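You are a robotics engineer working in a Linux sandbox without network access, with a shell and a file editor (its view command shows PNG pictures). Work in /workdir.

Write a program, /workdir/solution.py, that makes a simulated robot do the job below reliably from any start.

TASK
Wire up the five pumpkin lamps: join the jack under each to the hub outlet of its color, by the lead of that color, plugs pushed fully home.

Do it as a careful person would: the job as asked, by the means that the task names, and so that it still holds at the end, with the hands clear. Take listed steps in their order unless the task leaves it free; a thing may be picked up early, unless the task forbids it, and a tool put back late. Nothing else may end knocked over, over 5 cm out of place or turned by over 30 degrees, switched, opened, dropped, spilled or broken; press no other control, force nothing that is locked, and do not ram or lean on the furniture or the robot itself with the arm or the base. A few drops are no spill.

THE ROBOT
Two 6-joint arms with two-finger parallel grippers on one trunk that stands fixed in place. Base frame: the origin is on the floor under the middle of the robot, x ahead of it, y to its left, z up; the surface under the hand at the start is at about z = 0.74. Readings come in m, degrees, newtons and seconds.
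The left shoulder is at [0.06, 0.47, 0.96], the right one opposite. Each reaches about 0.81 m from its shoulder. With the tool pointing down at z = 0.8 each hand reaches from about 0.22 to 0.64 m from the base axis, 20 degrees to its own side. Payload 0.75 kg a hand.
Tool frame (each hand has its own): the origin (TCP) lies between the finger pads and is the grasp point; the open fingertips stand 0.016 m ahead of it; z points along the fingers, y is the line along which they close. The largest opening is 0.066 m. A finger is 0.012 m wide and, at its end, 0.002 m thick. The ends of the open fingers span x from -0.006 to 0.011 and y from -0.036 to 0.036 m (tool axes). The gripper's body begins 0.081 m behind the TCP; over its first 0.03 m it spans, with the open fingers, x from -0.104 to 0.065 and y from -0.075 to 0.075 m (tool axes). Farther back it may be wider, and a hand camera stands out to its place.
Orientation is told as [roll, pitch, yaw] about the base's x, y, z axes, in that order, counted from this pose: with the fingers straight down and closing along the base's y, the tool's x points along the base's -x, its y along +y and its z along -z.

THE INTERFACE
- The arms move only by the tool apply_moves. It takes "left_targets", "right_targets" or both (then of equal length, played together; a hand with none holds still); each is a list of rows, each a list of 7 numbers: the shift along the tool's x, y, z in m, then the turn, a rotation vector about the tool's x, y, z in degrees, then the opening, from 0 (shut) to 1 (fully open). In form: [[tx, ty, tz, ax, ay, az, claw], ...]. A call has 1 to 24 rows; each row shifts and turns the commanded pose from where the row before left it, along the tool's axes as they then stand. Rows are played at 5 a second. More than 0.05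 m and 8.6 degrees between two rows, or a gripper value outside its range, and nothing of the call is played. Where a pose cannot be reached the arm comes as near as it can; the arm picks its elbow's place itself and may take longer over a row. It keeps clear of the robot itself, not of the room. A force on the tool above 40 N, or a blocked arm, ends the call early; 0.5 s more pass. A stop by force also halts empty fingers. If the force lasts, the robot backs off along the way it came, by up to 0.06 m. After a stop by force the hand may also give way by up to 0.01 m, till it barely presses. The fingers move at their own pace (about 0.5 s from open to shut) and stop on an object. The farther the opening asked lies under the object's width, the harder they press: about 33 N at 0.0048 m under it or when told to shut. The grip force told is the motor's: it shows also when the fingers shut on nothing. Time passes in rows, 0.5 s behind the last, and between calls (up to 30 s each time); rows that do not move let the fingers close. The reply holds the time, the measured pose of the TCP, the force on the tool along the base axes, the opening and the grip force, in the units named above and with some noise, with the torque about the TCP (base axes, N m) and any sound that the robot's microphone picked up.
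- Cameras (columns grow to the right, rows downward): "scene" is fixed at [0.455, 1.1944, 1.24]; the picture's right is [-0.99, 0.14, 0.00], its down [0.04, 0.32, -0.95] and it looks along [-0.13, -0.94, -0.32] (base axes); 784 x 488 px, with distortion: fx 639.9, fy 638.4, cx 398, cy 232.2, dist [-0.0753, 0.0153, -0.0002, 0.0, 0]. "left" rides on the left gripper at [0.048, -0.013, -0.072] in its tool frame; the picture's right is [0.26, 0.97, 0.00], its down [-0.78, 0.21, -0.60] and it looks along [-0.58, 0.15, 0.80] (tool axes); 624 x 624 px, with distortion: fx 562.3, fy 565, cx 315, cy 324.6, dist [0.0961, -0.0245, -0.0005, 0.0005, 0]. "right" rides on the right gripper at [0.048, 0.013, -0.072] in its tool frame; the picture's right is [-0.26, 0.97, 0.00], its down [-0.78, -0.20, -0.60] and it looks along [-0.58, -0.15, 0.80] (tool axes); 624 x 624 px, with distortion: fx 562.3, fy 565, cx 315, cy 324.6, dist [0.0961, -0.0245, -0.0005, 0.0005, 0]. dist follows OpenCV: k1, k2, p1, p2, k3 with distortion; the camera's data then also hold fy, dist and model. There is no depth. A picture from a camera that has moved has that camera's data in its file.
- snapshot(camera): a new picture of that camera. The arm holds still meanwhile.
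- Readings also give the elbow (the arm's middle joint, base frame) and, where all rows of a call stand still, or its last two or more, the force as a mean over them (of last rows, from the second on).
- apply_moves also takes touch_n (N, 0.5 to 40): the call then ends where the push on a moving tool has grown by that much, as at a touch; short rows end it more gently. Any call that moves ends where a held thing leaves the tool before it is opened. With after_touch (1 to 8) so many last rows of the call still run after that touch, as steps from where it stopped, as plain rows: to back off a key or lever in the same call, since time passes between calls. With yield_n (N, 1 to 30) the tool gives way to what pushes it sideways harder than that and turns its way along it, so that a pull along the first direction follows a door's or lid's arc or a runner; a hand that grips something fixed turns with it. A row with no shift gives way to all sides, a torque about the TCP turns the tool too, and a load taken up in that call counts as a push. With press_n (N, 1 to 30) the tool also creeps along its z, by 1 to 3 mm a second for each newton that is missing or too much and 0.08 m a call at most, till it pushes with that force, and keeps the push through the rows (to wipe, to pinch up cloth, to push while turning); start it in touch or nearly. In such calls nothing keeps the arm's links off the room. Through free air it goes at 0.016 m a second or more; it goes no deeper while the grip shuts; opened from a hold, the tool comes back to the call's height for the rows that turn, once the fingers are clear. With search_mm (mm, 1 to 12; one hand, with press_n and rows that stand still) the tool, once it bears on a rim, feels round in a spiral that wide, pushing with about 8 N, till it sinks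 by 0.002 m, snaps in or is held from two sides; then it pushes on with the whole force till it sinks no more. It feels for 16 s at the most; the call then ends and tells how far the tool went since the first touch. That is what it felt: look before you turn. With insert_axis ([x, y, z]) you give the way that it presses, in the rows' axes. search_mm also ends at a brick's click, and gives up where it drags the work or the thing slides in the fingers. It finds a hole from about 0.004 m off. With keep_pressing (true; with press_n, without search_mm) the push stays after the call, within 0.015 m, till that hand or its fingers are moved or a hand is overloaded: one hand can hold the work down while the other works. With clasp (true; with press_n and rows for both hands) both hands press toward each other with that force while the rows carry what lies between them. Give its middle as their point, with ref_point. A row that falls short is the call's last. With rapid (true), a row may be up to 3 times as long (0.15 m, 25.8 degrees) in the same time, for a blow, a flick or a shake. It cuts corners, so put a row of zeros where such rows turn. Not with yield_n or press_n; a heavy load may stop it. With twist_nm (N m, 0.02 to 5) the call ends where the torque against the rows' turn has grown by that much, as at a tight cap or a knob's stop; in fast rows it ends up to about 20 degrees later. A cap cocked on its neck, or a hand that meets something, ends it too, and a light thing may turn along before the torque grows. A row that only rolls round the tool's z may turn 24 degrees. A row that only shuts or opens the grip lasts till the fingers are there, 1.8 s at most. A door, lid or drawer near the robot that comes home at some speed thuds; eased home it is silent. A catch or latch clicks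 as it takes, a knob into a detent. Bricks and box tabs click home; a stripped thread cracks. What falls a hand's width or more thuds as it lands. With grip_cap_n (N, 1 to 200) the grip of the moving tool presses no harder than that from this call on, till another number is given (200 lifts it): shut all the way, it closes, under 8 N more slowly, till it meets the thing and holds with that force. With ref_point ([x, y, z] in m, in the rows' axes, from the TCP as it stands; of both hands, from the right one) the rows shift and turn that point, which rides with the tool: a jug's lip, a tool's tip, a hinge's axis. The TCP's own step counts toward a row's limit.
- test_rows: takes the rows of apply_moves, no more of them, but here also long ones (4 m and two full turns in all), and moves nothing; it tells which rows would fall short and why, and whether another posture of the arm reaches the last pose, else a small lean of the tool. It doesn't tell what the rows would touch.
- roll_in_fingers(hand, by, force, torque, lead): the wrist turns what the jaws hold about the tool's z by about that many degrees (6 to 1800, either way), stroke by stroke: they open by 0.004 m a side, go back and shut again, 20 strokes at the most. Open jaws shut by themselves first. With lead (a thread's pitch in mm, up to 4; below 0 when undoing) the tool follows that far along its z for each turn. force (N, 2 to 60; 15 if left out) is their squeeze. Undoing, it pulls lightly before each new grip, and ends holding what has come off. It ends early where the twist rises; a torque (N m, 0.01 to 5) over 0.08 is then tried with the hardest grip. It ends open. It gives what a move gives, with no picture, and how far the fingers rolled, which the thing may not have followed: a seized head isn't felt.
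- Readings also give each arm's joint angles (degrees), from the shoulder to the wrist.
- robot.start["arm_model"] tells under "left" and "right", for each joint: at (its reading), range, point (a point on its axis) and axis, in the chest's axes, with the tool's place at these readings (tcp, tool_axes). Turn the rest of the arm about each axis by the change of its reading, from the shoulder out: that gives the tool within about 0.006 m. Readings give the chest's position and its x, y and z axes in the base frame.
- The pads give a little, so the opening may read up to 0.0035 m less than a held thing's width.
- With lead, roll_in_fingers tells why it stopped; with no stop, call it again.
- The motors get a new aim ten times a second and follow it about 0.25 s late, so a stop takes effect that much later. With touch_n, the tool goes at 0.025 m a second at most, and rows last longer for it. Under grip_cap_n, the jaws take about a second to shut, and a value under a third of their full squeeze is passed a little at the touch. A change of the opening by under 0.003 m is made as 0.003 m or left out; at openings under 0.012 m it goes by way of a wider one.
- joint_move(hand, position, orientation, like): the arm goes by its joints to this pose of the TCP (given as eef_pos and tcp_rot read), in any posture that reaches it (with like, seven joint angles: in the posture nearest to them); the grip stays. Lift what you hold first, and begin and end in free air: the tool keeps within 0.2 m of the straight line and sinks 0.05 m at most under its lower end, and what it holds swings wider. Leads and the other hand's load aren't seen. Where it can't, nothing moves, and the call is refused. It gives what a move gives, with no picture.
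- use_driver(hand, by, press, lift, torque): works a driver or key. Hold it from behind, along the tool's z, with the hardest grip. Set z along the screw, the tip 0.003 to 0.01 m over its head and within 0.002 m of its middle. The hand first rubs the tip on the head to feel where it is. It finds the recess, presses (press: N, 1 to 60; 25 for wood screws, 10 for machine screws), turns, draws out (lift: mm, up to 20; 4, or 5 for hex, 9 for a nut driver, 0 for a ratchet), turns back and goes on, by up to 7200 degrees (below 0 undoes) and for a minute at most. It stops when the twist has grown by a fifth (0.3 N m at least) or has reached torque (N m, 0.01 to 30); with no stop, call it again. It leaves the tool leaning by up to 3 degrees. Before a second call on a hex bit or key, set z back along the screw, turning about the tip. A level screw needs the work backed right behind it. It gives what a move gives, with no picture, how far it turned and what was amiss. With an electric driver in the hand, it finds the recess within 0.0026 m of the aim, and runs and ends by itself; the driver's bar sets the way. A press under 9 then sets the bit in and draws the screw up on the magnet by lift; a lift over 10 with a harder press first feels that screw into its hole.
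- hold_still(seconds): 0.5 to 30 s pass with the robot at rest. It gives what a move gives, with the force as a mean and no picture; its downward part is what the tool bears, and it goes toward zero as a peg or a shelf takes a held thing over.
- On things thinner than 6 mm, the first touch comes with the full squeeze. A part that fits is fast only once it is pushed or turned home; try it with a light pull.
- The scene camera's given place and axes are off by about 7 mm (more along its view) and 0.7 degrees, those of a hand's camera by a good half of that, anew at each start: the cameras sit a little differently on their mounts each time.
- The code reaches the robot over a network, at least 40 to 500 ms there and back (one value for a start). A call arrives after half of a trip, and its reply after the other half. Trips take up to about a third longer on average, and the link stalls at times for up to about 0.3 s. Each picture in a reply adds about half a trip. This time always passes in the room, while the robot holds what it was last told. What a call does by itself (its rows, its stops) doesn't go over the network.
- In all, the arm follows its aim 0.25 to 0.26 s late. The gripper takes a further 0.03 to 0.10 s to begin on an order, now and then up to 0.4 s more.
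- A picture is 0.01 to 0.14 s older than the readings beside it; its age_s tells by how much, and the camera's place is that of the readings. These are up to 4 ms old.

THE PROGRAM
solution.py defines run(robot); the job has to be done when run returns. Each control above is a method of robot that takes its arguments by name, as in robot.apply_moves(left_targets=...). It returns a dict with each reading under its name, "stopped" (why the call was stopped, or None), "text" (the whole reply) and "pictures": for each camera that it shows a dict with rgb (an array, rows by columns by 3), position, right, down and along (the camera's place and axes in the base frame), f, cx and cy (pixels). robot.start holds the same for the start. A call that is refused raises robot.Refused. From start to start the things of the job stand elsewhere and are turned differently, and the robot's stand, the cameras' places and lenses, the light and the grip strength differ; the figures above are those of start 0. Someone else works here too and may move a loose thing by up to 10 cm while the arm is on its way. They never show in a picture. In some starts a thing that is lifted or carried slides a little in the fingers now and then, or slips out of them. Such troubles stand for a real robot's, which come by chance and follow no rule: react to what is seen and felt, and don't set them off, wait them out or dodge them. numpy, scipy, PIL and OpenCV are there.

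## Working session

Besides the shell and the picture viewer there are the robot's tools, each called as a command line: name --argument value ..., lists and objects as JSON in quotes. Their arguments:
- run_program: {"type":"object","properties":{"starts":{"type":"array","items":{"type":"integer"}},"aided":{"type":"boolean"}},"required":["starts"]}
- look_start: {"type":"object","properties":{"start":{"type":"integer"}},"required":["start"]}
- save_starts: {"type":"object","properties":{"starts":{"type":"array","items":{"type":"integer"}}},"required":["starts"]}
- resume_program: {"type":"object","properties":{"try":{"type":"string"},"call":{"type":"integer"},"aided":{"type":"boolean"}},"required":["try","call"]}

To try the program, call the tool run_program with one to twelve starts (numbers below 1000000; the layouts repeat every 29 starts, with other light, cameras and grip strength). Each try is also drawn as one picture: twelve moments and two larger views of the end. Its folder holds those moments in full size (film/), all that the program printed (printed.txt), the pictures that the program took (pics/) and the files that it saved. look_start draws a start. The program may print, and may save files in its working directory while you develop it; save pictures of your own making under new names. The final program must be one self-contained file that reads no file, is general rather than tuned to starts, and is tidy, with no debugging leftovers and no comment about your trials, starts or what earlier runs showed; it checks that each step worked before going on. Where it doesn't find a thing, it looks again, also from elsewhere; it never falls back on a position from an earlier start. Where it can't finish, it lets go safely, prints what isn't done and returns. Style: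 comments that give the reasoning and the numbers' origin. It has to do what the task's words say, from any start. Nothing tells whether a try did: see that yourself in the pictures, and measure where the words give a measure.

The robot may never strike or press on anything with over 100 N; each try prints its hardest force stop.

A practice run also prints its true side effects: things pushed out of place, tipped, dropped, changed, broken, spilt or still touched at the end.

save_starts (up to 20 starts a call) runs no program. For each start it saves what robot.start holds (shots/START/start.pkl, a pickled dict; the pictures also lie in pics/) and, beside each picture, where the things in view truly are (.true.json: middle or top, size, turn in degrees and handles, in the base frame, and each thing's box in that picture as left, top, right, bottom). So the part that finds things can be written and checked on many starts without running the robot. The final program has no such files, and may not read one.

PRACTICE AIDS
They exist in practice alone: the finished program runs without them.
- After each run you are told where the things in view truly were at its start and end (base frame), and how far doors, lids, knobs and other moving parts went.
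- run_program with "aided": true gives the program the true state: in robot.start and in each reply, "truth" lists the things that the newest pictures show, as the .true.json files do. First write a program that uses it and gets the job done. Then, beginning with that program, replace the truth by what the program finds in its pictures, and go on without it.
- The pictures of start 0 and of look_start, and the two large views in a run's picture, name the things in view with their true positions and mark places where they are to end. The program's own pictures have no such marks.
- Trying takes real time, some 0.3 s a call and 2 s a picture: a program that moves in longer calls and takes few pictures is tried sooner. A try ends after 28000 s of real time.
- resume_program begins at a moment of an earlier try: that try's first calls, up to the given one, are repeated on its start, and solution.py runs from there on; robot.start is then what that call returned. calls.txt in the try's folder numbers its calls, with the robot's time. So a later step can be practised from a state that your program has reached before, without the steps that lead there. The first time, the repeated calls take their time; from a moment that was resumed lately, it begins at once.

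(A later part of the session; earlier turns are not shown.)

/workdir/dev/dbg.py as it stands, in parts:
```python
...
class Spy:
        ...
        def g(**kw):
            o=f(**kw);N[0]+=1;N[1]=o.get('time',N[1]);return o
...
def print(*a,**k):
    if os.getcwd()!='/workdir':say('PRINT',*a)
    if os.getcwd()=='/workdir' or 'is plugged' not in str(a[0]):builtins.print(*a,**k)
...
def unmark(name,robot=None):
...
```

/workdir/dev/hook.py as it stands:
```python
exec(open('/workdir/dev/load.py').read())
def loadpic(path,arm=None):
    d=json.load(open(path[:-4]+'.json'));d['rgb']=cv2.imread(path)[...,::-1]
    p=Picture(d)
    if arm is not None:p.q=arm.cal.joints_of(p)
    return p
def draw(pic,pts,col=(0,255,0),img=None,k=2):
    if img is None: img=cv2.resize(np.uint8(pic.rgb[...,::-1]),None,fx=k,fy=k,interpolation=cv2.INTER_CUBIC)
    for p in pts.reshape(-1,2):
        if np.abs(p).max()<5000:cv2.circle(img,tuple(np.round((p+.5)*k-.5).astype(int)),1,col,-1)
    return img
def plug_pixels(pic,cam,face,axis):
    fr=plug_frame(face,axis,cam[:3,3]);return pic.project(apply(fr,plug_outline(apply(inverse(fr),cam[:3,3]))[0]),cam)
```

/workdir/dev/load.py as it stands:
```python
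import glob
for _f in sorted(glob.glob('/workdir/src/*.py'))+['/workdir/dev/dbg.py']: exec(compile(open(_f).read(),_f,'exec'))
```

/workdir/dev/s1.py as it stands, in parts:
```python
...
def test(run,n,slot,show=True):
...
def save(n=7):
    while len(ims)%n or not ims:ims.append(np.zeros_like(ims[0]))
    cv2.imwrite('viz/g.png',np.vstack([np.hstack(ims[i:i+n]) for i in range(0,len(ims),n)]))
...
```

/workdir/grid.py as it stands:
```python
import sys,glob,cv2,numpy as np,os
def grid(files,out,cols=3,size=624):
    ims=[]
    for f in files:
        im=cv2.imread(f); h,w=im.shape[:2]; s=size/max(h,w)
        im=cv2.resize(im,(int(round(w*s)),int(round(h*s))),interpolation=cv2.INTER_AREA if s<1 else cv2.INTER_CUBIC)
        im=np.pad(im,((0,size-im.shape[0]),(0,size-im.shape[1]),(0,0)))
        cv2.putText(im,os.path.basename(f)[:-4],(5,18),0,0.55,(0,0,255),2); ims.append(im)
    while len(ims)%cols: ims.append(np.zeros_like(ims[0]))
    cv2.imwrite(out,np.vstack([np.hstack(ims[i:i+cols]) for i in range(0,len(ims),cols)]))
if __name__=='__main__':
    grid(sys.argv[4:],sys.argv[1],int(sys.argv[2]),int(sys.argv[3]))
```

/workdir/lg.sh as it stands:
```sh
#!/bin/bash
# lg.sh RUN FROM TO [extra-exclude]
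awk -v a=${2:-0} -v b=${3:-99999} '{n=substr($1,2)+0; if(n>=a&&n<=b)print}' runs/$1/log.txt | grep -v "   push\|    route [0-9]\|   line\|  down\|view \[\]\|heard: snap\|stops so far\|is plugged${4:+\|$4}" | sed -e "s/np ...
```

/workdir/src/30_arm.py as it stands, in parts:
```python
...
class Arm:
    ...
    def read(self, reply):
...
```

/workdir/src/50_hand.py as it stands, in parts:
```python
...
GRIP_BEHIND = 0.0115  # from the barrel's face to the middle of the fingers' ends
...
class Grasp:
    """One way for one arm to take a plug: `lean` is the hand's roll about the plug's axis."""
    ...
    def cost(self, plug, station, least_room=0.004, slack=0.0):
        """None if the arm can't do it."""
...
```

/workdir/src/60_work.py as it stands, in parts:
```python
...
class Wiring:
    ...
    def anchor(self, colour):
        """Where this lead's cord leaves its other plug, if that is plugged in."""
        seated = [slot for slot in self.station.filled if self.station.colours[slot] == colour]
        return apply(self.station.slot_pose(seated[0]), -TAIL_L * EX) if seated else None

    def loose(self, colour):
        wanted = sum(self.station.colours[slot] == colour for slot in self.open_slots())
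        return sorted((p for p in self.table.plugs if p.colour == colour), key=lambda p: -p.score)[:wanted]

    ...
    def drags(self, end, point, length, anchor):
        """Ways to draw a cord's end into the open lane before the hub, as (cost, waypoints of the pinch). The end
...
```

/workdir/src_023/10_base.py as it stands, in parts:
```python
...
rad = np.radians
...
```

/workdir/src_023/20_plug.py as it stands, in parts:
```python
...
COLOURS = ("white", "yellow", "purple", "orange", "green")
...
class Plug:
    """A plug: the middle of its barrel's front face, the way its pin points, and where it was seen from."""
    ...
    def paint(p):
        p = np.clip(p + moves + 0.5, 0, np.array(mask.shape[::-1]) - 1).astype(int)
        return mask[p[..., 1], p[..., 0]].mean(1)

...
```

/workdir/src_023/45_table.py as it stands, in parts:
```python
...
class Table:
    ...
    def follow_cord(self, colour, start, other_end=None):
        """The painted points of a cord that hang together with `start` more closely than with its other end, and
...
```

```bash
cd /workdir && ./lg.sh 024_start7 467 560 "route\|held\|rings"; cat pics.py; cat runs/024_start7/calls.txt | sed -n 538,560p | cut -c1-120
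```

```text
[467] mark t=622 [0, 2, 4, 6, 7, 8]
[471] view [y(232.2,400.4,746.0,90,-0|0.95), y(190.0,400.9,746.0,89,-0|0.91)]
[478] == slot 1 yellow outlet (y(232.2,400.4,746.0,90,-0|0.95), 'left', ([-1.,  0.,  0.]), 'lean 15', False)
[483]   seen y(233.5,398.3,745.8,90,-1|0.96) was y(232.2,400.4,746.0,90,-0|0.95) yellow
[488]   width 0.0108
[489]   spot y(337.0,20.0,746.0,0,0|1.00) 0.8885059054268764
[496] mark t=677 [0, 2, 4, 6, 7, 8]
[499] view [y(338.9,18.4,746.0,-16,-0|0.94)]
[499] == slot 1 yellow outlet (y(338.9,18.4,746.0,-16,-0|0.94), 'right', ([-0.8,  0. ,  0.6]), 'lean 0', True)
[504]   seen y(338.7,18.0,746.8,-17,-0|0.97) was y(338.9,18.4,746.0,-16,-0|0.94) yellow
[508]   width 0.0111
[535]    end [10.7 -0.3  0.3] True [-12.4  -6.4   0.4]
[538] mark t=733 [0, 1, 2, 4, 6, 7, 8]
[547] view [o(207.0,-529.6,746.0,-83,0|0.94), o(248.3,-524.4,746.0,-83,-0|0.94)]
[557] view [y(188.5,300.8,746.1,96,0|0.85)]
[557] == slot 5 yellow jack None
[557] PRINT Setback: the yellow cord offers no hold.
[557] mark t=760 [0, 1, 2, 4, 6, 7, 8]
[557] == slot 5 yellow jack None
[557] PRINT Setback: the yellow cord offers no hold.
[557] mark t=760 [0, 1, 2, 4, 6, 7, 8]
[557] == slot 5 yellow jack None
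[557] PRINT Setback: the yellow cord offers no hold.
[557] mark t=760 [0, 1, 2, 4, 6, 7, 8]
[557] == slot 3 orange outlet (o(207.0,-529.6,746.0,-83,0|0.94), 'right', ([-1.,  0.,  0.]), 'lean -22', False)
"""pics.py RUN COLS SIZE call... : montage of the snapshots at (or just before) these calls"""
import sys,glob,re,os
from grid import grid
def table(run):
    d=glob.glob('/workdir/runs/%s*'%run)[0]
    calls=[int(re.match(r'\s*(\d+)',l).group(1)) for l in open(d+'/calls.txt') if 'snapshot' in l]
    files=[f for f in sorted(glob.glob(d+'/pics/*.png'),key=lambda f:int(os.path.basename(f).split('_')[0])) if not os.path.basename(f).startswith('000')]
    return dict(zip(calls[len(calls)-len(files):],files))
def at(run,call):
    t=table(run);return t[max(c for c in t if c<=int(call))]
if __name__=='__main__':
    grid([at(sys.argv[1],c) for c in sys.argv[4:]],'/workdir/viz/g.png',int(sys.argv[2]),int(sys.argv[3]))
538 733.4 s apply_moves
539 737.8 s apply_moves
540 738.6 s apply_moves
541 738.8 s snapshot
542 741.4 s apply_moves
543 742.2 s apply_moves
544 742.4 s snapshot
545 744.6 s apply_moves
546 745.4 s apply_moves
547 745.6 s snapshot
548 749.4 s apply_moves
549 752.9 s apply_moves
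550 753.8 s apply_moves
551 754.0 s snapshot
552 756.6 s apply_moves
553 757.5 s apply_moves
554 757.6 s snapshot
555 759.7 s apply_moves
556 760.5 s apply_moves
557 760.7 s snapshot
558 783.0 s apply_moves
559 786.7 s apply_moves
560 788.0 s apply_moves
```

View /workdir/runs/024_start7/film.png

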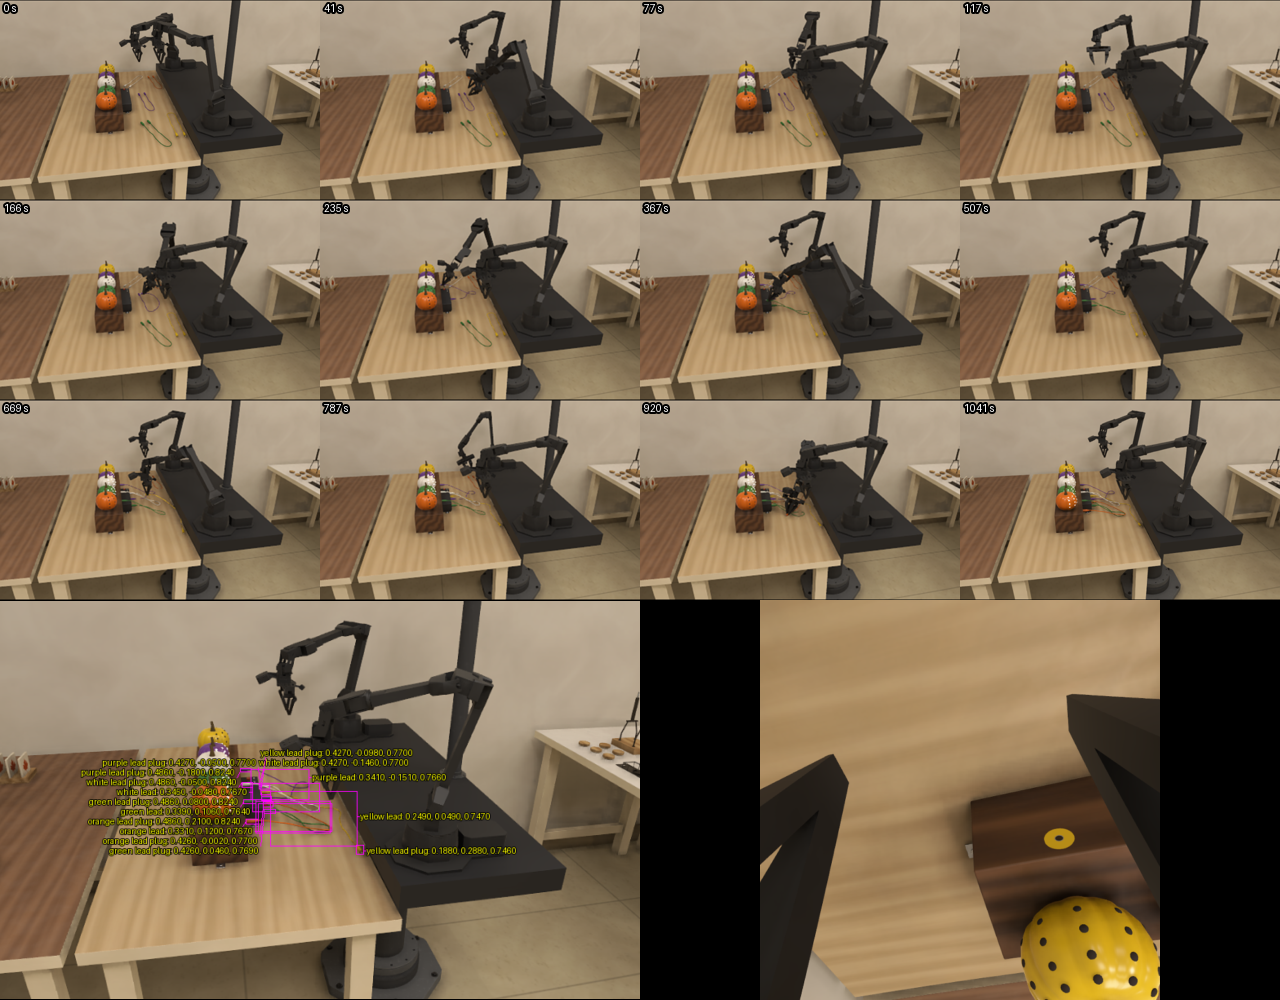

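```bash
cd /workdir && cat dev/t1.py; grep -n "CORD_L" src/*.py | head -3; python3 pics.py 024_start7 3 420 551 554 557
```

```text
exec(open('/workdir/dev/hook.py').read())
import time
for run,n,c in (('023_start7',637,'yellow'),('023_start7',1059,'yellow'),('023_start13',489,'white'),('023_start13',594,'white'),('023_start13',795,'white')):
    import glob,re
    n=min((int(re.search(r'_(\d+).pkl',f)[1]) for f in glob.glob(f'runs/{run}/state_*.pkl')),key=lambda k:abs(k-n))
    job=unmark(f'runs/{run}/state_{n}.pkl');S=job.station;anchor=job.anchor(c)
    pts,L=job.table.follow_cord(c,anchor);end=pts[L.argmax()];unseen=CORD_L-L.max()
    print(run,n,anchor*1e3,end*1e3,'unseen %.3f'%unseen);t=time.time()
    try:
        g,st,poses=job.towing_way(c,end,max(unseen,.01));print('  ',g.kind,st,[M[:3,3]*1e3 for M in poses],'%.1f'%(time.time()-t))
    except Setback as e:print(e,time.time()-t)
src/20_plug.py:10:CORD_L, CORD_R = 0.42, 0.0018
src/60_work.py:157:        if anchor is not None and np.linalg.norm(anchor - plug.tail) > 0.7 * CORD_L:
src/60_work.py:218:                        or (anchor is not None and np.linalg.norm(spot.tail - anchor) > 0.8 * CORD_L)):
```

View /workdir/viz/g.png

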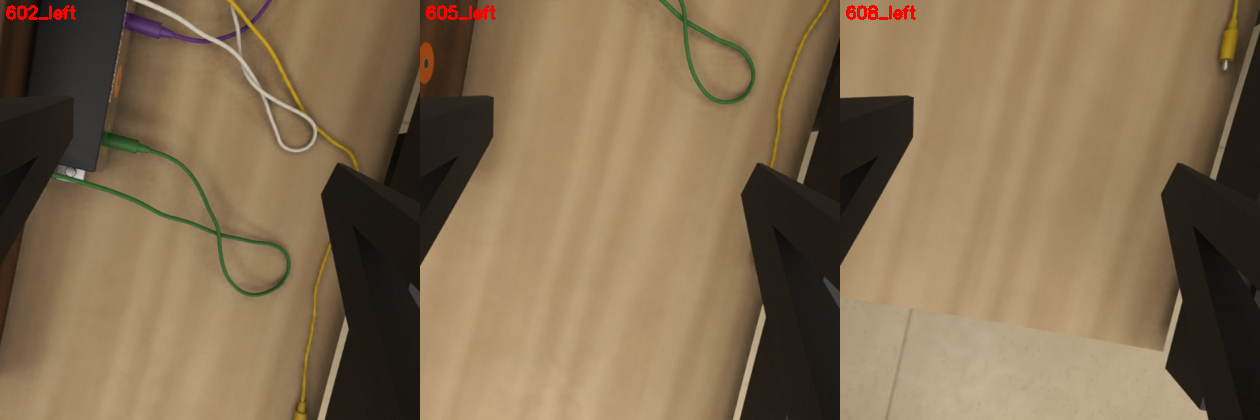

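```bash
cd /workdir && cat > dev/t2.py <<'E'
exec(open('/workdir/dev/hook.py').read())
import time
job=unmark('runs/024_start7/state_557.pkl');S=job.station;T=job.table;c='yellow';anchor=job.anchor(c)
p=job.loose(c)[0];print(p,anchor,p.tail)
pts,L=T.follow_cord(c,p.tail,anchor)
print(len(pts),L.max())
for k in range(0,len(pts),12):
    point=pts[k];near=pts[np.linalg.norm(pts-point,axis=1)<0.014]
    _,sp,ax=np.linalg.svd(near-near.mean(0))
    st=Plug(c,point+ax[0]*GRIP_BEHIND,ax[0])
    gs=[Grasp(a,t,f) for a in S.arms for t in rad([0,15,-20]) for f in (False,True)]
    print(point*1e3,'%.3f'%L[k],len(near),'%.2f'%(sp[1]/sp[0]),len(job.drags(p.tail,point,L[k],anchor)),[(g.kind[0][0],int(np.degrees(g.kind[1])),g.kind[2]) for g in gs if g.cost(st,S,0.008) is not None])
i,j=np.nonzero(T.paint[c]);print(len(i))
E
cat dev/hook.py; python3 dev/t2.py
```

```text
exec(open('/workdir/dev/load.py').read())
def loadpic(path,arm=None):
    d=json.load(open(path[:-4]+'.json'));d['rgb']=cv2.imread(path)[...,::-1]
    p=Picture(d)
    if arm is not None:p.q=arm.cal.joints_of(p)
    return p
def draw(pic,pts,col=(0,255,0),img=None,k=2):
    if img is None: img=cv2.resize(np.uint8(pic.rgb[...,::-1]),None,fx=k,fy=k,interpolation=cv2.INTER_CUBIC)
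    for p in pts.reshape(-1,2):
        if np.abs(p).max()<5000:cv2.circle(img,tuple(np.round((p+.5)*k-.5).astype(int)),1,col,-1)
    return img
def plug_pixels(pic,cam,face,axis):
    fr=plug_frame(face,axis,cam[:3,3]);return pic.project(apply(fr,plug_outline(apply(inverse(fr),cam[:3,3]))[0]),cam)
y(188.5,300.8,746.1,96,0|0.85) [ 0.4 -0.1  0.8] [0.2 0.3 0.7]
363 0.3271979143462568
[192.  264.  741.8] 0.001 45 0.38 12 []
[188.  266.  741.8] 0.004 43 0.42 12 []
[190.  258.  741.8] 0.008 38 0.25 12 []
[196.  274.  741.8] 0.011 32 0.75 12 []
[194.  248.  741.8] 0.018 31 0.18 12 []
[196.  238.  741.8] 0.029 29 0.17 12 []
[196.  226.  741.8] 0.041 27 0.16 12 []
[198.  214.  741.8] 0.054 26 0.15 12 []
[198.  202.  741.8] 0.066 26 0.13 12 []
[198.  190.  741.8] 0.078 28 0.17 12 []
[200.  180.  741.8] 0.088 28 0.17 12 []
[202.  168.  741.8] 0.101 28 0.17 12 []
[204.  158.  741.8] 0.112 29 0.17 12 []
[208.  148.  741.8] 0.124 28 0.17 12 []
[208.  136.  741.8] 0.136 26 0.13 12 []
[208.  124.  741.8] 0.148 29 0.17 12 []
[206.  114.  741.8] 0.157 29 0.18 12 []
[206.  102.  741.8] 0.169 26 0.15 12 []
[204.   90.  741.8] 0.182 26 0.15 12 []
[202.   78.  741.8] 0.194 28 0.16 12 []
[198.   68.  741.8] 0.206 28 0.16 12 []
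[194.   56.  741.8] 0.220 28 0.15 12 []
[190.   46.  741.8] 0.231 28 0.18 12 []
[190.   34.  741.8] 0.243 28 0.20 12 []
[192.   24.  741.8] 0.254 28 0.16 12 []
[196.   12.  741.8] 0.268 30 0.17 12 []
[206.    6.  741.8] 0.278 33 0.21 12 []
[210.   -2.  741.8] 0.288 31 0.21 12 []
[222.   -4.  741.8] 0.298 29 0.15 12 [('l', 14, True), ('l', -20, False), ('r', 14, True), ('r', -20, False)]
[234.   -8.  741.8] 0.312 26 0.16 12 [('l', 14, True), ('l', -20, False), ('r', 14, True), ('r', -20, False)]
[244.  -14.  741.8] 0.324 17 0.23 8 [('l', 14, True), ('r', 14, True), ('r', -20, False)]
608
```

```bash
cd /workdir && sed -n 1,30p src/20_plug.py; cat > dev/t3.py <<'E'
exec(open('/workdir/dev/hook.py').read())
import glob,re
for r in (4,6,7,12,13,14,15):
    n=min(int(re.search(r'_(\d+).pkl',f)[1]) for f in glob.glob(f'runs/024_start{r}/state_*.pkl'))
    job=unmark(f'runs/024_start{r}/state_{n}.pkl');T=job.table;out=[]
    for c in COLOURS:
        ps=job.loose(c)
        if len(ps)<2:continue
        pts,L=T.follow_cord(c,ps[0].tail,ps[1].tail);pts2,L2=T.follow_cord(c,ps[1].tail,ps[0].tail)
        allp=np.vstack([pts,pts2]);far=np.linalg.norm(allp-(ps[0].tail+ps[1].tail)/2,axis=1).max()
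        out.append('%s %.3f far %.3f'%(c,L.max()+L2.max(),far))
    print(r,out)
E
python3 dev/t3.py; python3 - <<'E'
import json,glob
f=sorted(glob.glob('/workdir/shots/7/pics/*scene*true.json'))[0]
for t in json.load(open(f)):
    if 'lead' in str(t.get('name')) and 'plug' not in t['name']:print(t)
E
```

```text
# ---------------------------------------------------------------- plugs in pictures

COLOURS = ("white", "yellow", "purple", "orange", "green")
# A plug along its axis, counted from the barrel's front face, measured in calibrated pictures.
PIN_L, PIN_R = 0.010, 0.00275
BARREL_L, BARREL_R = 0.026, 0.006
TAIL_L, TAIL_R = 0.036, (0.0042, 0.0026)
CORD_L, CORD_R = 0.42, 0.0018
LYING_Z = TABLE_Z + BARREL_R


def tints(rgb):
    """log R/G, log B/G and log G: the first two don't change in a shadow."""
    log = np.log(rgb + 3)
    return np.stack([log[..., 0] - log[..., 1], log[..., 2] - log[..., 1], log[..., 1]], -1)


def table_tint(pic, before=None):
    """The bare wood's tint, against which the paints are judged whatever the light and the camera's cast."""
    t = tints(cv2.resize(pic.rgb, None, fx=1 / 6, fy=1 / 6, interpolation=cv2.INTER_AREA)).reshape(-1, 3)
    usual, slack = ([0.18, -0.31], 0.15) if before is None else (before[:2], 0.08)
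    t = t[(np.abs(t[:, :2] - usual) < slack).all(1)]
    if len(t):
        t = t[t[:, 2] > np.percentile(t[:, 2], 90) - 0.6]
    return np.median(t, 0) if len(t) > 800 or (before is None and len(t)) else before


def paint_masks(pic, table):
4 ['white 0.526 far 0.238', 'yellow 0.502 far 0.236', 'purple 0.502 far 0.228', 'orange 0.511 far 0.233', 'green 0.507 far 0.234']
6 ['white 0.515 far 0.235', 'yellow 0.524 far 0.236', 'purple 0.520 far 0.237', 'orange 0.508 far 0.233', 'green 0.526 far 0.235']
7 ['white 0.519 far 0.234', 'yellow 0.496 far 0.235', 'purple 0.504 far 0.234', 'orange 0.499 far 0.231', 'green 0.526 far 0.235']
12 ['white 0.531 far 0.237', 'yellow 0.521 far 0.236', 'purple 0.519 far 0.233', 'orange 0.452 far 0.233', 'green 0.502 far 0.234']
13 ['white 0.515 far 0.234', 'yellow 0.528 far 0.235', 'purple 0.520 far 0.236', 'orange 0.500 far 0.233', 'green 0.510 far 0.236']
14 ['white 0.513 far 0.235', 'yellow 0.531 far 0.237', 'purple 0.292 far 0.220', 'orange 0.501 far 0.232', 'green 0.513 far 0.225']
15 ['white 0.515 far 0.237', 'yellow 0.521 far 0.236', 'purple 0.521 far 0.235', 'orange 0.514 far 0.239', 'green 0.514 far 0.232']Traceback (most recent call last):
  File "<stdin>", line 4, in <module>
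AttributeError: 'str' object has no attribute 'get'
```

```bash
cd /workdir && for r in 4 6 7 12 13 14 15 16 17 18; do echo "--- $r"; grep -n "PRINT\|gap" runs/024_start$r/log.txt | grep -v "is plugged\|no hold" | cut -d: -f2- | cut -c1-110 | awk '/gap/{printf "%s; ", $0; next}{print ""; print}' | sed 's/   */ /g' | cut -c1-900; done; cat src/40_survey.py | sed -n 95,212p
```

```text
--- 4
[613] inspect 0 gap 0.5 score 0.91 31 [-2.6 1.7 1.5] [ 0.8 -1. ] False; [616] inspect 1 gap 0.3 score 0.91 23 [-2. 1.4 1.3] [-0.2 -0.2] False; [619] inspect 2 gap 0.5 score 0.98 31 [-1.2 0.1 0.4] [ 0.5 -0.3] False; [622] inspect 3 gap 0.3 score 0.92 31 [-2.1 0.9 1.4] [ 2.1 -1.1] False; [625] inspect 4 gap 0.5 score 0.96 30 [-0.3 -0.1 -0.4] [0.1 1.7] False; [629] inspect 5 gap 0.9 score 0.93 32 [-1.6 -2. 1.3] [ 2.4 -0.5] True; [632] inspect 6 gap 0.3 score 0.93 22 [ 0.7 0.5 -1. ] [0.4 2.4] False; [635] inspect 7 gap 1.5 score 0.94 32 [-2.5 -2.4 1.6] [2.1 2. ] False; [639] inspect 8 gap 1.7 score 0.92 30 [ 1.4 -0.8 -2.2] [-2.3 0.7] False; [642] inspect 9 gap 0.4 score 1.00 32 [-0.3 -1.2 0.2] [ 0.7 -0.3] False; 
[644] PRINT All five lamps are wired up.
--- 6

[199] PRINT Setback: the plug didn't go into the purple jack.

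[200] PRINT Setback: the left arm was stopped: stopped in row 1 (left hand): the held thing left the tool; the
[206] inspect 6 gap 2.1 score 0.96 28 [ 0.9 -1. -1.7] [-1.4 3.4] False; [223] inspect 6 gap 0.6 score 0.95 20 [ 1.7 1.3 -1.9] [2.5 0.7] False; [665] inspect 0 gap 0.5 score 0.89 31 [-1.4 -0.5 1.4] [ 0.8 -1.1] False; [668] inspect 1 gap 0.1 score 0.94 32 [-1.8 -0.4 1.5] [ 0.5 -1. ] False; [671] inspect 2 gap 0.6 score 0.97 31 [-0.8 -0.4 0.3] [0.1 1.3] False; [674] inspect 3 gap 0.7 score 0.95 23 [-3.9 -3. 2.3] [0.2 2.5] False; [677] inspect 4 gap 0.2 score 0.97 25 [ 0.9 2.2 -1. ] [-2.1 -0.3] False; [680] inspect 5 gap 0.5 score 0.97 32 [-0.9 -1.9 0.4] [ 2.9 -2.8] False; [683] inspect 6 gap 0.8 score 0.85 20 [ 1.7 1.2 -1.9] [0.6 1.6] False; [686] inspect 7 gap 0.6 score 0.94 31 [-1.6 -1.3 0.5] [ 2.9 -0.6] False; [690] inspect 8 gap 2.3 score 0.96 32 [ 1.5 -0.2 -1.9] [-3.1 -1.8] False; 
[690] PRINT The plug in the green jack has come loose.
[716] inspect 8 gap 0.1 score 0.91 31 [ 1.2 -0.3 -1.9] [0.4 0.9] False; [719] inspect 9 gap 0.5 score 0.98 32 [-1.5 2.6 0.9] [-2.7 1.6] False; 
[721] PRINT All five lamps are wired up.
--- 7

[302] PRINT Setback: the plug didn't go into the green jack.
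[312] inspect 8 gap 3.3 score 0.36 32 [ 1.3 -0.9 -1.3] [0.5 3. ] True; 
[715] PRINT Not done: the yellow jack.
--- 12

[457] PRINT Setback: the yellow plug needs another grip.

[472] PRINT Setback: the fingers missed the yellow plug.

[482] PRINT Setback: the yellow plug needs another grip.
[683] inspect 0 gap 0.8 score 0.94 31 [-0.5 -0.6 1.1] [ 1.2 -0.4] False; [686] inspect 1 gap 0.4 score 0.97 31 [-0.3 -0.2 1.3] [-0.8 -0.5] False; [689] inspect 2 gap 0.4 score 0.91 30 [-0.1 -0.4 0.1] [0.5 1.4] False; [692] inspect 3 gap 0.6 score 1.00 32 [-0.8 -0.9 1.1] [0.9 0.2] False; [695] inspect 4 gap 0.3 score 0.94 24 [ 1.9 2.1 -0.2] [0.4 2.5] False; [698] inspect 5 gap 0.1 score 0.98 32 [-1.4 -0.2 0.5] [-0.2 -1.5] False; [701] inspect 6 gap 0.6 score 0.95 25 [ 1.2 -0.2 -1.6] [0.7 0.9] False; [704] inspect 7 gap 0.2 score 1.00 31 [-0.3 -1.4 0.7] [ 2.5 -0.8] False; [708] inspect 8 gap 1.9 score 0.99 31 [ 0.8 -0.1 -0.9] [1. 2.6] False; 
[708] PRINT The plug in the green jack has come loose.
[738] inspect 8 gap 1.1 score 0.95 32 [ 1. -0. -1.] [-1.9 -0.1] False; [741] inspect 9 gap 1.1 score 0.96 32 [-1.7 0.9 0.8] [-2. 0.8] False; 
[743] PRINT All five lamps are wired up.
--- 13
[623] inspect 0 gap 0.6 score 0.96 32 [-1.8 -0.9 1.7] [ 1. -0.8] False; [626] inspect 1 gap 0.2 score 0.99 31 [-1.9 -0.9 1.6] [ 0.7 -0.5] False; [629] inspect 2 gap 0.4 score 0.75 17 [-2.9 -1.2 2.7] [ 1.1 -0.3] False; [632] inspect 3 gap 0.3 score 1.00 31 [-1.9 -0.8 1.9] [ 0.2 -0.3] False; [635] inspect 4 gap 0.6 score 0.90 31 [ 0.3 0.1 -0.4] [-0.9 2.7] False; [638] inspect 5 gap 0.5 score 1.00 32 [-1.8 -2.1 0.2] [ 0.2 -2.1] False; [641] inspect 6 gap 0.0 score 0.89 24 [ 1.4 1.2 -1.8] [-0.9 1.5] False; [644] inspect 7 gap 0.3 score 0.99 31 [-1.8 -2. 0.5] [ 1.1 -0.6] False; [647] inspect 8 gap 0.2 score 0.96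 31 [ 0.8 0.6 -0.9] [-2.5 0.5] False; [651] inspect 9 gap 0.2 score 0.97 32 [-0.2 0.5 0.6] [-0.4 -0.5] False; 
[653] PRINT All five lamps are wired up.
--- 14

[421] PRINT Setback: the plug didn't go into the white jack.
[432] inspect 7 gap 3.3 score 0.43 32 [-1. -2.2 1. ] [0.2 0.8] True; [714] inspect 0 gap 0.4 score 0.81 31 [-0.6 -0.8 1.4] [ 0.4 -0.8] False; [717] inspect 1 gap 0.5 score 0.89 31 [-0.6 -1.2 0.7] [ 0.3 -0.4] False; [720] inspect 2 gap 0.5 score 0.85 31 [ 0.4 -0.4 -0.2] [-0.7 2.2] False; [723] inspect 3 gap 0.7 score 0.81 25 [ 0.3 -0.7 0.4] [ 2.8 -0. ] False; [726] inspect 4 gap 0.2 score 0.96 25 [ 2. 1.2 -0.9] [-2. 3.2] False; [729] inspect 5 gap 0.4 score 0.92 32 [-3. 0.6 1.7] [-0.5 -0.2] False; [732] inspect 6 gap 0.3 score 0.95 19 [ 0. -0.1 -1. ] [0.9 1.1] False; [735] inspect 7 gap 0.7 score 0.97 31 [-0.6 -1.9 0.8] [2.2 0.3] False; [739] inspect 8 gap 0.9 score 0.95 32 [ 1.4 0.6 -2.3] [-1.5 -0.5] False; [742] inspect 9 gap 1.1 score 0.97 31 [-0.3 1.7 -0.6] [-1.5 -0.3] False; 
[744] PRINT All five lamps are wired up.
--- 15

[221] PRINT Setback: the plug didn't go into the purple jack.
[234] inspect 6 gap 3.5 score 0.44 32 [ 2.2 0.7 -2.8] [1.5 0.1] True; [671] inspect 0 gap 0.7 score 0.76 31 [-2.2 1.8 1.7] [0.3 0.8] False; [674] inspect 1 gap 0.2 score 0.61 28 [-2.5 2.2 1.7] [-0.2 -3.3] False; [678] inspect 1 gap 0.4 score 1.00 31 [-1.7 -1.2 1.3] [-2. -1.5] False; [681] inspect 2 gap 0.5 score 0.84 24 [-1.5 -0.8 0.6] [-1.3 0.4] False; [684] inspect 3 gap 0.4 score 0.99 30 [-1.9 -1.8 0.9] [1.7 0.5] False; [687] inspect 4 gap 0.3 score 0.96 31 [ 0.2 0.8 -0.8] [-3. -0.6] False; [690] inspect 5 gap 0.3 score 0.95 32 [-0.5 0.8 1.5] [-0.8 -0. ] False; [693] inspect 6 gap 0.5 score 0.87 28 [ 1.7 0.2 -2.3] [-2. 1.7] False; [696] inspect 7 gap 0.5 score 0.94 32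 [-1.4 -1.8 0.1] [0.9 0.4] False; [700] inspect 8 gap 4.2 score 0.90 31 [ 2. -1.1 -2.4] [-6.4 -5.9] False; 
[700] PRINT The plug in the green jack has come loose.
[729] inspect 8 gap 3.6 score 0.82 30 [ 1.9 -1.2 -2.4] [-5.3 -6.1] False; [758] inspect 8 gap 0.1 score 0.85 32 [ 1.7 -1. -2.2] [-0.8 1. ] False; [761] inspect 9 gap 0.3 score 0.97 32 [-2.2 1.7 1.2] [-2.6 -0.7] False; 
[763] PRINT All five lamps are wired up.
--- 16

[529] PRINT Setback: the plug didn't go into the yellow outlet.

[544] PRINT Setback: the yellow plug needs another grip.
[639] inspect 0 gap 1.5 score 0.88 31 [-2. -0.8 1.8] [ 2.6 -3. ] False; [642] inspect 1 gap 0.3 score 0.99 31 [-1.9 -1. 2.1] [ 1.8 -0.7] False; [645] inspect 2 gap 0.6 score 0.93 27 [-0.3 -0.1 0.5] [2.2 1. ] False; [648] inspect 3 gap 0.2 score 0.99 32 [-1.7 -0.9 2.6] [ 1. -0.6] False; [651] inspect 4 gap 0.6 score 0.96 32 [-0.1 0.3 0.8] [-0.6 2.2] False; [654] inspect 5 gap 0.3 score 0.93 32 [-1.7 1.3 0.1] [ 0.3 -2.6] False; [657] inspect 6 gap 4.8 score 0.84 32 [ 2.2 -1.3 -2.5] [-4.1 -4.1] False; 
[657] PRINT The plug in the purple jack has come loose.
[688] inspect 6 gap 1.5 score 0.84 31 [ 1.8 -1.1 -2.4] [-0.9 -1.4] False; [691] inspect 7 gap 0.5 score 0.94 31 [-1.2 1.2 1. ] [ 0.9 -1.3] False; [694] inspect 8 gap 0.1 score 0.98 31 [ 2. 0.8 -0.7] [-0.5 0.7] False; [698] inspect 9 gap 0.2 score 1.00 32 [-0.1 -0.6 1. ] [ 0.2 -1.3] False; 
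[700] PRINT All five lamps are wired up.
--- 17

[204] PRINT Setback: the plug didn't go into the purple jack.
[216] inspect 6 gap 3.1 score 0.67 30 [ 2.8 1. -3.7] [0.7 0.9] True; 
[253] PRINT Setback: the plug didn't go into the purple jack.
[266] inspect 6 gap 3.6 score 0.62 31 [ 2.6 1.1 -3.4] [ 2.2 -1.3] True; 
[659] PRINT Setback: the plug didn't go into the orange outlet.
[792] inspect 0 gap 0.2 score 0.87 31 [-1.3 2.3 1.2] [-0.5 -0. ] False; [795] inspect 1 gap 0.5 score 0.96 31 [-1.7 1.1 2.9] [-2.7 -1.7] False; [798] inspect 2 gap 0.4 score 0.94 31 [-0.1 0.6 0.5] [-0.9 0.1] False; [801] inspect 3 gap 0.2 score 0.97 31 [-1.5 0.9 1.7] [-1.7 -0.7] False; [804] inspect 4 gap 0.5 score 1.00 32 [ 0.8 -0.1 -0.9] [-0.5 2.1] False; [808] inspect 5 gap 0.4 score 0.95 31 [-1.9 -0.9 0.7] [ 0.8 -1.6] False; [811] inspect 6 gap 0.7 score 0.82 28 [ 2.3 1.1 -3. ] [0.3 2.7] False; [814] inspect 7 gap 0.8 score 0.92 32 [-2. -3.1 1.5] [1.6 0.4] False; [818] inspect 8 gap 0.4 score 0.95 32 [ 1.4 0.6 -2.2] [-1.5 4.1] False; [821] inspect 9 gap 0.4 score 0.97 32 [-1.1 1. 0.7] [-3.5 -0.3] False; 
[823] PRINT All five lamps are wired up.
--- 18
[702] inspect 0 gap 0.8 score 0.89 32 [-2.4 1.6 1.9] [-1.4 -0.3] False; [705] inspect 1 gap 0.6 score 0.96 31 [-2.5 1.8 1.9] [-2.8 -1. ] False; [708] inspect 2 gap 0.4 score 0.94 32 [-0.3 0.1 0.1] [0.8 1.4] False; [711] inspect 3 gap 0.4 score 0.92 31 [-2. -0.5 2.1] [ 1.3 -0.6] False; [714] inspect 4 gap 0.0 score 0.93 23 [ 0.9 1. -0.7] [-1.7 3.6] False; [717] inspect 5 gap 1.2 score 0.97 32 [-2.4 2.2 1.9] [-0.5 -0.8] False; [720] inspect 6 gap 1.5 score 0.81 22 [ 0.7 0.1 -1. ] [-2.6 -0.1] False; [723] inspect 7 gap 1.2 score 0.96 31 [-2.9 -3.3 2.2] [3. 0.3] False; [726] inspect 8 gap 0.5 score 0.97 25 [ 2.5 2.8 -1.8] [-1.5 2.4] False; [730] inspect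 9 gap 0.5 score 0.97 31 [-1.2 0.8 -0.7] [-2. 1.4] False; 
[732] PRINT All five lamps are wired up.

    def park(self, arm):
        self.travel(arm, pose([0.30, 0.36 * arm.side, 0.98], hand_axes(0, 0)))
        self.active = None

    def note_rings(self, arm, pic):
        """Add a picture's rings to the calibration."""
        rings, camera = find_rings(pic), arm.cal.camera(pic.q)
        if len(arm.cal.ring_views) < 3:
            match = match_rings(camera, rings)
            if match is None:
                return
            slots = match[0]
            if self.place is None:
                self.place = np.r_[match[1][:2], 0]
        else:
            c = apply(inverse(camera) @ self.fixture, SLOTS[:, None] + RING)
            expected = middle_and_size(c[..., :2] / c[..., 2:])
            miss = [np.linalg.norm((expected - m) * [1, 1, 6], axis=1) / m[2] for _, m in rings]
            rings, slots = [r for r, m in zip(rings, miss) if m.min() < 1], [m.argmin() for m in miss if m.min() < 1]
        if rings:
            for slot, (colour, _) in zip(slots, rings):
                self.votes[slot, COLOURS.index(colour)] += 1
            arm.cal.ring_views.append((pic.q, slots, np.array([m for _, m in rings])))
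            widths = [100, 30, 10, 3] if len(arm.cal.ring_views) < 5 else [10, 2]
            self.place = adjust([a.cal for a in self.arms], self.place, widths)

    def viewpoint(self, arm, point, distance, yaw, tilt, lean=0):
        """The tool's pose at which its camera looks at the point. Angles in degrees, mirrored for the right arm."""
        R = hand_axes(*rad([yaw * arm.side, tilt, lean * arm.side]))
        mount = arm.cal.mount()
        return pose(point - R @ (mount[:3, 3] + mount[:3, 2] * distance), R)

    def look_at(self, arm, M):
        """A picture from this pose of the tool, or None if there is no way there."""
        if arm.reach(M) is None or self.clearance(M, FULL_OPENING) < 0.02:
            return None
        arm.opening = FULL_OPENING
        try:
            self.travel(arm, M)
        except NoWay:
            return None
        return arm.look()

    def look_from(self, arm, point, distance, yaw, tilt, lean=0):
        """A picture from there, or from the nearest such view that the arm can take; None if there is none."""
        views = (self.look_at(arm, self.viewpoint(arm, point, distance * nearer, yaw + turned, tilt, lean))
                 for turned, nearer in ((0, 1), (-8, 1), (8, 1), (-16, 0.9), (16, 0.9), (-28, 0.8)))
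        return next(filter(None, views), None)

    def side_views(self, slot):
        """Up to three pictures of a slot from unlike sides, as (arm, picture, camera). At 55 degrees to the plug's
        axis a gap at the panel shows nearly in full, and the ring is still a clear ellipse."""
        jack, views, used = self.slot_pose(slot), [], []
        point = apply(jack, -BARREL_L / 2 * EX)
        for arm in self.arms:
            for way in lattice([0.17, 0.22], np.arange(-60, 46, 15), [-5, 5, 15, 25]):
                M = self.viewpoint(arm, point, *way)
                q, sight = arm.reach(M), (M @ arm.cal.mount())[:3, 2]
                slant = angle_between(sight, jack[:3, 0])
                if q is not None and rad(40) < slant < rad(70):
                    views.append((abs(slant - rad(55)) + strain(q) / 10 + way[0] + 0.1 * (arm is not self.active), arm, M, sight))
        for _, arm, M, sight in sorted(views, key=lambda view: view[0]):
            if len(used) < 3 and all(angle_between(sight, other) > rad(20) for other in used):
                seen = self.look_at(arm, M)
                if seen is not None:
                    used.append(sight)
                    yield (arm, *seen)

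    def gap(self, slot):
        """How far the slot's plug stands off the panel, measured against its ring: inf if the ring is bare, None if
        cords hide it in all views."""
        jack = self.slot_pose(slot)
        for arm, pic, camera in self.side_views(slot):
            fingers = finger_mask(pic, arm.cal.mount(), arm.width)
            shift, agreeing = fit_rings(pic, camera, self.fixture, fingers | plug_mask(pic, camera, jack[:3, 3], jack[:3, 0], 0.002), [slot])
            gap, score = fit_seated(pic, camera, jack @ pose(shift), fingers)
            say("  inspect", slot, "gap %.1f score %.2f" % (gap * 1e3, score), agreeing, shift * 1e3, np.degrees(fit_seated.axis[1:]), hole_shows(pic, camera, jack @ pose(shift)))  #dbg
            if agreeing > 15 and score > 0.75:
                return gap
            if agreeing > 15 and hole_shows(pic, camera, jack @ pose(shift)):
                return np.inf
        return None

    def calibrate(self, arm):
        """The fingers tell how the camera sits; the rings, seen from many sides, tell the arm's errors."""
        for opening, y in ((0.05, 0.25), (0.025, 0.25), (0.04, 0.15), (0.03, 0.35), (0.045, 0.42), (0.025, 0.1)):
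            if len(arm.cal.finger_views) < 2:
                arm.opening = opening
                self.travel(arm, pose([0.28, y * arm.side, 0.87], hand_axes(0, rad(-10))))
                arm.grip(opening)
                pic = arm.look()[0]
                edges = find_finger_edges(pic, arm.cal.mount(), arm.width)
                if edges is not None:
                    arm.cal.finger_views.append((pic, arm.width, *edges))
        # (place along the fixture, distance, yaw, tilt, lean): three wide views, then nearer ones at odd angles.
        wide = [(0, 0.36, -20, 15, 0), (0.04, 0.33, 0, 20, -12), (-0.05, 0.38, -40, 20, 0), (0.15, 0.38, -10, 15, 0),
                (-0.15, 0.4, -45, 20, 0), (0.25, 0.36, 0, 15, 0), (0, 0.3, -30, 25, 0)]
        near = [(0.1, 0.3, -45, 10, 10), (0.02, 0.24, -60, 30, 0), (0.15, 0.27, 30, 25, 0), (0.1, 0.28, 55, 5, -15),
                (0.03, 0.24, -5, 38, -20), (0.16, 0.24, 10, 0, 12), (0.08, 0.22, -20, 35, 15), (0.2, 0.2, 0, 30, 0)]
        for views, wanted in ((wide, 3), (near, 11)):
            for y, *view in views:
                if len(arm.cal.ring_views) < wanted:
                    # Until the fixture is found, the middle of the arms' common reach is searched.
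                    middle = np.r_[[0.48, 0] if self.place is None else self.place[:2], OUTLET_Z]
                    seen = self.look_from(arm, middle + [0.025, y * arm.side, 0.02], *view)
                    if seen is not None:
                        self.note_rings(arm, seen[0])
            if len(arm.cal.ring_views) < 3:
                raise Setback("the hub and the jacks were not found")
        say("calibrated", arm.hand, len(arm.cal.finger_views), [len(v[1]) for v in arm.cal.ring_views], self.place, np.degrees(arm.cal.x[:6]), arm.cal.x[6:12] * 1e3, "rms", np.sqrt((arm.cal.errors(arm.cal.x, self.fixture) ** 2).mean()))  #dbg

    def read_colours(self):
        """Each row has each colour once: take the order that most sightings agree with."""
        if ((self.votes.sum(1) == 0).reshape(2, 5).sum(1) > 1).any():
            raise Setback("the colours of the outlets and jacks were not all seen")
        self.colours = [COLOURS[k] for row in (self.votes[:5], self.votes[5:])
                        for k in linear_sum_assignment(-row / (row.sum(1, keepdims=True) + 1))[1]]
```

```bash
cd /workdir && cat dev/s1.py; cat src/25_close.py | sed -n 130,208p
```

```text
exec(open('/workdir/dev/hook.py').read())
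import re,sys,glob;sys.path.insert(0,'/workdir');from pics import at
def crop(pic,px,txt,R=110):
    c=px.mean(0);r=max(np.abs(px-c).max()*1.2,30);k=R/r
    A=np.array([[k,0,R-k*c[0]],[0,k,R-k*c[1]]]);im=cv2.warpAffine(np.uint8(255*(pic.rgb[...,::-1]/255)**.7),A,(2*R,2*R),flags=cv2.INTER_CUBIC)
    for p in (px-c)*k+R:cv2.circle(im,tuple(np.round(p).astype(int)),1,(255,255,0),-1)
    cv2.putText(im,txt,(3,15),0,.45,(0,0,255),2);return im
def px(pic,cam,f,a):
    fr=plug_frame(f,a,cam[:3,3]);return pic.project(apply(fr,plug_edges(apply(inverse(fr),cam[:3,3]))[0]),cam)
ims=[]
def test(run,n,slot,show=True):
    states=sorted(int(re.search(r'_(\d+).pkl',f)[1]) for f in glob.glob(f'runs/{run}/state_*.pkl'))
    job=unmark(f'runs/{run}/state_%d.pkl'%max([s for s in states if s<n] or states[:1]));S=job.station
    f=at(run,n);a=S.arms['right' in f];pic=loadpic(f,a);cam=a.cal.camera(pic.q);J=S.slot_pose(slot)
    fm=finger_mask(pic,a.cal.mount(),0.066)
    sh,ag=fit_rings(pic,cam,S.fixture,fm|plug_mask(pic,cam,J[:3,3],J[:3,0],0.002),[slot]);J=J@pose(sh)
    g,sc=fit_seated(pic,cam,J,fm);ax=fit_seated.axis;h=hole_shows(pic,cam,J)
    ang=np.degrees(angle_between(J[:3,3]-cam[:3,3],J[:3,0]))
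    print(run,n,slot,'ang %.0f'%ang,sh*1e3,ag,'gap %.1f'%(g*1e3),np.degrees((ax@J[:3,:3])[1:]),'%.2f'%sc,h)
    if show:ims.append(crop(pic,np.vstack([px(pic,cam,J[:3,3]-ax*g,ax),pic.project(apply(J,RING[::3]),cam)]),'%d s%d %.1f %.2f'%(n,slot,g*1e3,sc)))
    return g,sc,h,ag
def save(n=7):
    while len(ims)%n or not ims:ims.append(np.zeros_like(ims[0]))
    cv2.imwrite('viz/g.png',np.vstack([np.hstack(ims[i:i+n]) for i in range(0,len(ims),n)]))
if __name__=='__main__':
  for run in ('023_start7','023_start8','023_start12'):
    for l in open(f'runs/{run}/log.txt'):
        m=re.match(r'\[(\d+)\]\s+inspect (\d)',l)
        if m:test(run,int(m[1]),int(m[2]))
  for n,s in zip((731,734,738,741,744),range(5,10)):test('023_start6',n,s)
  save()
def fit_loose(pic, camera, plug, hidden):
    """A plug measured from close by. It was known to about 3 mm across the line of sight; only if it isn't found
    so are other heights and pitches searched, and the other way round, and those have to fit clearly better."""
    def fit(guess, heights, yaws, pitches, spread):
        span = np.linspace(-2.4, 2.4, 21) * spread[0]
        x, score = fit_close(pic, camera, guess.varied, lattice(0, 0, heights, rad(yaws), pitches), lattice(span, span, 0, 0, 0),
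                             np.array(spread), lambda points: sample(hidden, pic.project(points, camera)) > 0)
        return Plug(plug.colour, *guess.varied(x), score, camera[:3, 3])

    near = fit(plug, [0, 0.002], [-6, 0, 6], rad([-4, 0, 4]), [0.003, 0.003, 0.0012, 0.1, 0.04])
    if near.score > 0.85:
        return near
    back = -direction(plug.yaw)
    others = [fit(plug, np.array([0, 0.007, 0.015, 0.025]) - plug.clear, np.arange(-18, 19, 6),
                  rad(np.arange(-70, 21, 5)) - plug.pitch, [0.003, 0.003, 0.008, 0.15, 0.4]),
              fit(Plug(plug.colour, np.r_[plug.middle[:2], LYING_Z] + back * BARREL_L / 2, back, eye=plug.eye),
                  [0, 0.002], np.arange(-18, 19, 6), 0, [0.005, 0.005, 0.0012, 0.15, 0.04])]
    return max([near, *others], key=lambda p: p.score + 0.08 * (p is near))


def shown_colour(pic, camera, plug, table):
    """The paint that clearly covers the barrel in the picture, or None in too much shade or gloss."""
    frame = plug_frame(plug.middle, plug.axis, camera[:3, 3])
    pixels = pic.project(apply(frame, lattice(np.linspace(-0.01, 0.01, 9), np.linspace(-0.004, 0.004, 5), 0)), camera)
    return next((colour for colour, mask in paint_masks(pic, table).items() if sample(mask, pixels).mean() > 0.7), None)


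PINCH_Z = 0.0145  # the fingers lean inward, so they bear on a barrel just behind their ends


def held_pose(face, axis):
    """A held plug's frame in the tool's: x along the pin, y across the jaws, z toward the wrist."""
    y = unit(EY - axis * axis[1]) * -np.sign(axis[0])
    return pose(face, np.stack([axis, y, np.cross(axis, y)], 1))


def behind_fingers(points, eye, width):
    """Which points of the tool's frame a finger hides from the eye. Its inner face slopes outward by 1 in 11."""
    x, y, z = np.moveaxis(points[:, None] + (eye - points)[:, None] * np.linspace(0.02, 0.7, 35)[:, None], -1, 0)
    low, high, outer = (np.interp(z, FINGER[:, 0], FINGER[:, k]) for k in (1, 2, 3))
    out = np.abs(y) - width / 2
    return ((z < FINGER[-1, 0]) & (x > low) & (x < high) & (out > (FINGER[-1, 0] - z) / 11) & (out < outer)).any(1)


def fit_held(pic, mount, width, held):
    """Where the plug now sits in the fingers, starting from `held`. Between the fingertips it can slide and pivot
    about the line of the pinch, so those are searched widely. Gives (pose, score)."""
    face, (axis, side, up) = held[:3, 3], held[:3, :3].T
    lever = np.clip((face - [0.003, 0, PINCH_Z]) @ axis, 0.003, BARREL_L)

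    def place(x):
        turned = turn(side * x[3] + up * x[4]) @ axis
        return face - axis * lever + side * x[1] + up * x[2] + turned * (lever + x[0]), turned

    turns = lattice(np.arange(-8, 9, 4) / 1000, 0, 0, rad(np.arange(-30, 31, 2.5)), 0)
    slides = lattice([-0.001, 0.001], 0, np.arange(-4, 5.1, 0.5) / 1000, 0, 0)
    x, score = fit_close(pic, mount, place, turns, slides, np.array([0.004, 0.0006, 0.002, 0.15, 0.02]),
                         lambda points: behind_fingers(points, mount[:3, 3], width))
    return held_pose(*place(x)), score


def fit_seated(pic, camera, jack, hidden):
    """A plug whose pin is in the jack: (how far its face stands off the panel, score). It can slide along the hole,
    and tilt a little about the hole's mouth."""
    def place(x):
        axis = jack[:3, :3] @ direction(x[3], x[4])
        return apply(jack, [0, x[1], x[2]]) - axis * x[0], axis

    tilts = rad([-7, 0, 7])
    x, score = fit_close(pic, camera, place, lattice(0, 0, 0, tilts, tilts), lattice(np.arange(-1, 9.1, 0.5) / 1000, 0, 0, 0, 0),
                         np.array([0.005, 0.0002, 0.0002, 0.04, 0.04]), lambda points: sample(hidden, pic.project(points, camera)) > 0)
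    fit_seated.axis = place(x)[1]  #dbg
    return x[0], score


def hole_shows(pic, camera, jack):
    """Whether the ring is bare: its middle is then much darker than its paint all round."""
    middle, paint = (sample(pic.rgb.max(-1), pic.project(apply(jack, RING * share), camera)) for share in (0.1, 0.65))
    return np.median(middle) < 0.7 * np.percentile(paint, 25)
```

```bash
cd /workdir && cat > dev/s2.py <<'E'
exec(open('/workdir/dev/s1.py').read().split("if __name__")[0].replace('R=110','R=150'))
for run,n,s in ((15,700,8),(15,729,8),(15,758,8),(6,690,8),(6,716,8),(12,708,8),(12,738,8),(16,657,6),(16,688,6),(4,639,8),(4,635,7),(18,720,6)):test('024_start%d'%run,n,s)
save(4)
E
python3 dev/s2.py
```

```text
024_start15 700 8 ang 51 [ 2.  -1.1 -2.4] 31 gap 4.2 [-5.9 -5.9] 0.90 False
024_start15 729 8 ang 53 [ 1.9 -1.2 -2.4] 30 gap 3.6 [-4.9 -6.1] 0.82 False
024_start15 758 8 ang 53 [ 1.7 -1.  -2.2] 32 gap 0.1 [-0.4  1. ] 0.85 False
024_start6 690 8 ang 51 [ 1.5 -0.2 -1.9] 32 gap 2.3 [-3.2 -1.8] 0.96 False
024_start6 716 8 ang 52 [ 1.2 -0.3 -1.9] 31 gap 0.1 [0.2 0.9] 0.91 False
024_start12 708 8 ang 52 [ 0.8 -0.1 -0.9] 31 gap 1.9 [1.  2.6] 0.99 False
024_start12 738 8 ang 52 [ 1. -0. -1.] 32 gap 1.1 [-1.9 -0.1] 0.95 False
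024_start16 657 6 ang 48 [ 2.2 -1.3 -2.5] 32 gap 4.8 [-4.5 -4.1] 0.84 False
024_start16 688 6 ang 51 [ 1.8 -1.1 -2.4] 31 gap 1.5 [-1.3 -1.4] 0.84 False
024_start4 639 8 ang 52 [ 1.4 -0.8 -2.2] 30 gap 1.7 [-2.8  0.7] 0.92 False
024_start4 635 7 ang 52 [-2.5 -2.4  1.6] 32 gap 1.5 [1.6 2. ] 0.94 False
024_start18 720 6 ang 49 [ 0.7  0.1 -1. ] 22 gap 1.5 [-2.6 -0.1] 0.81 False
```

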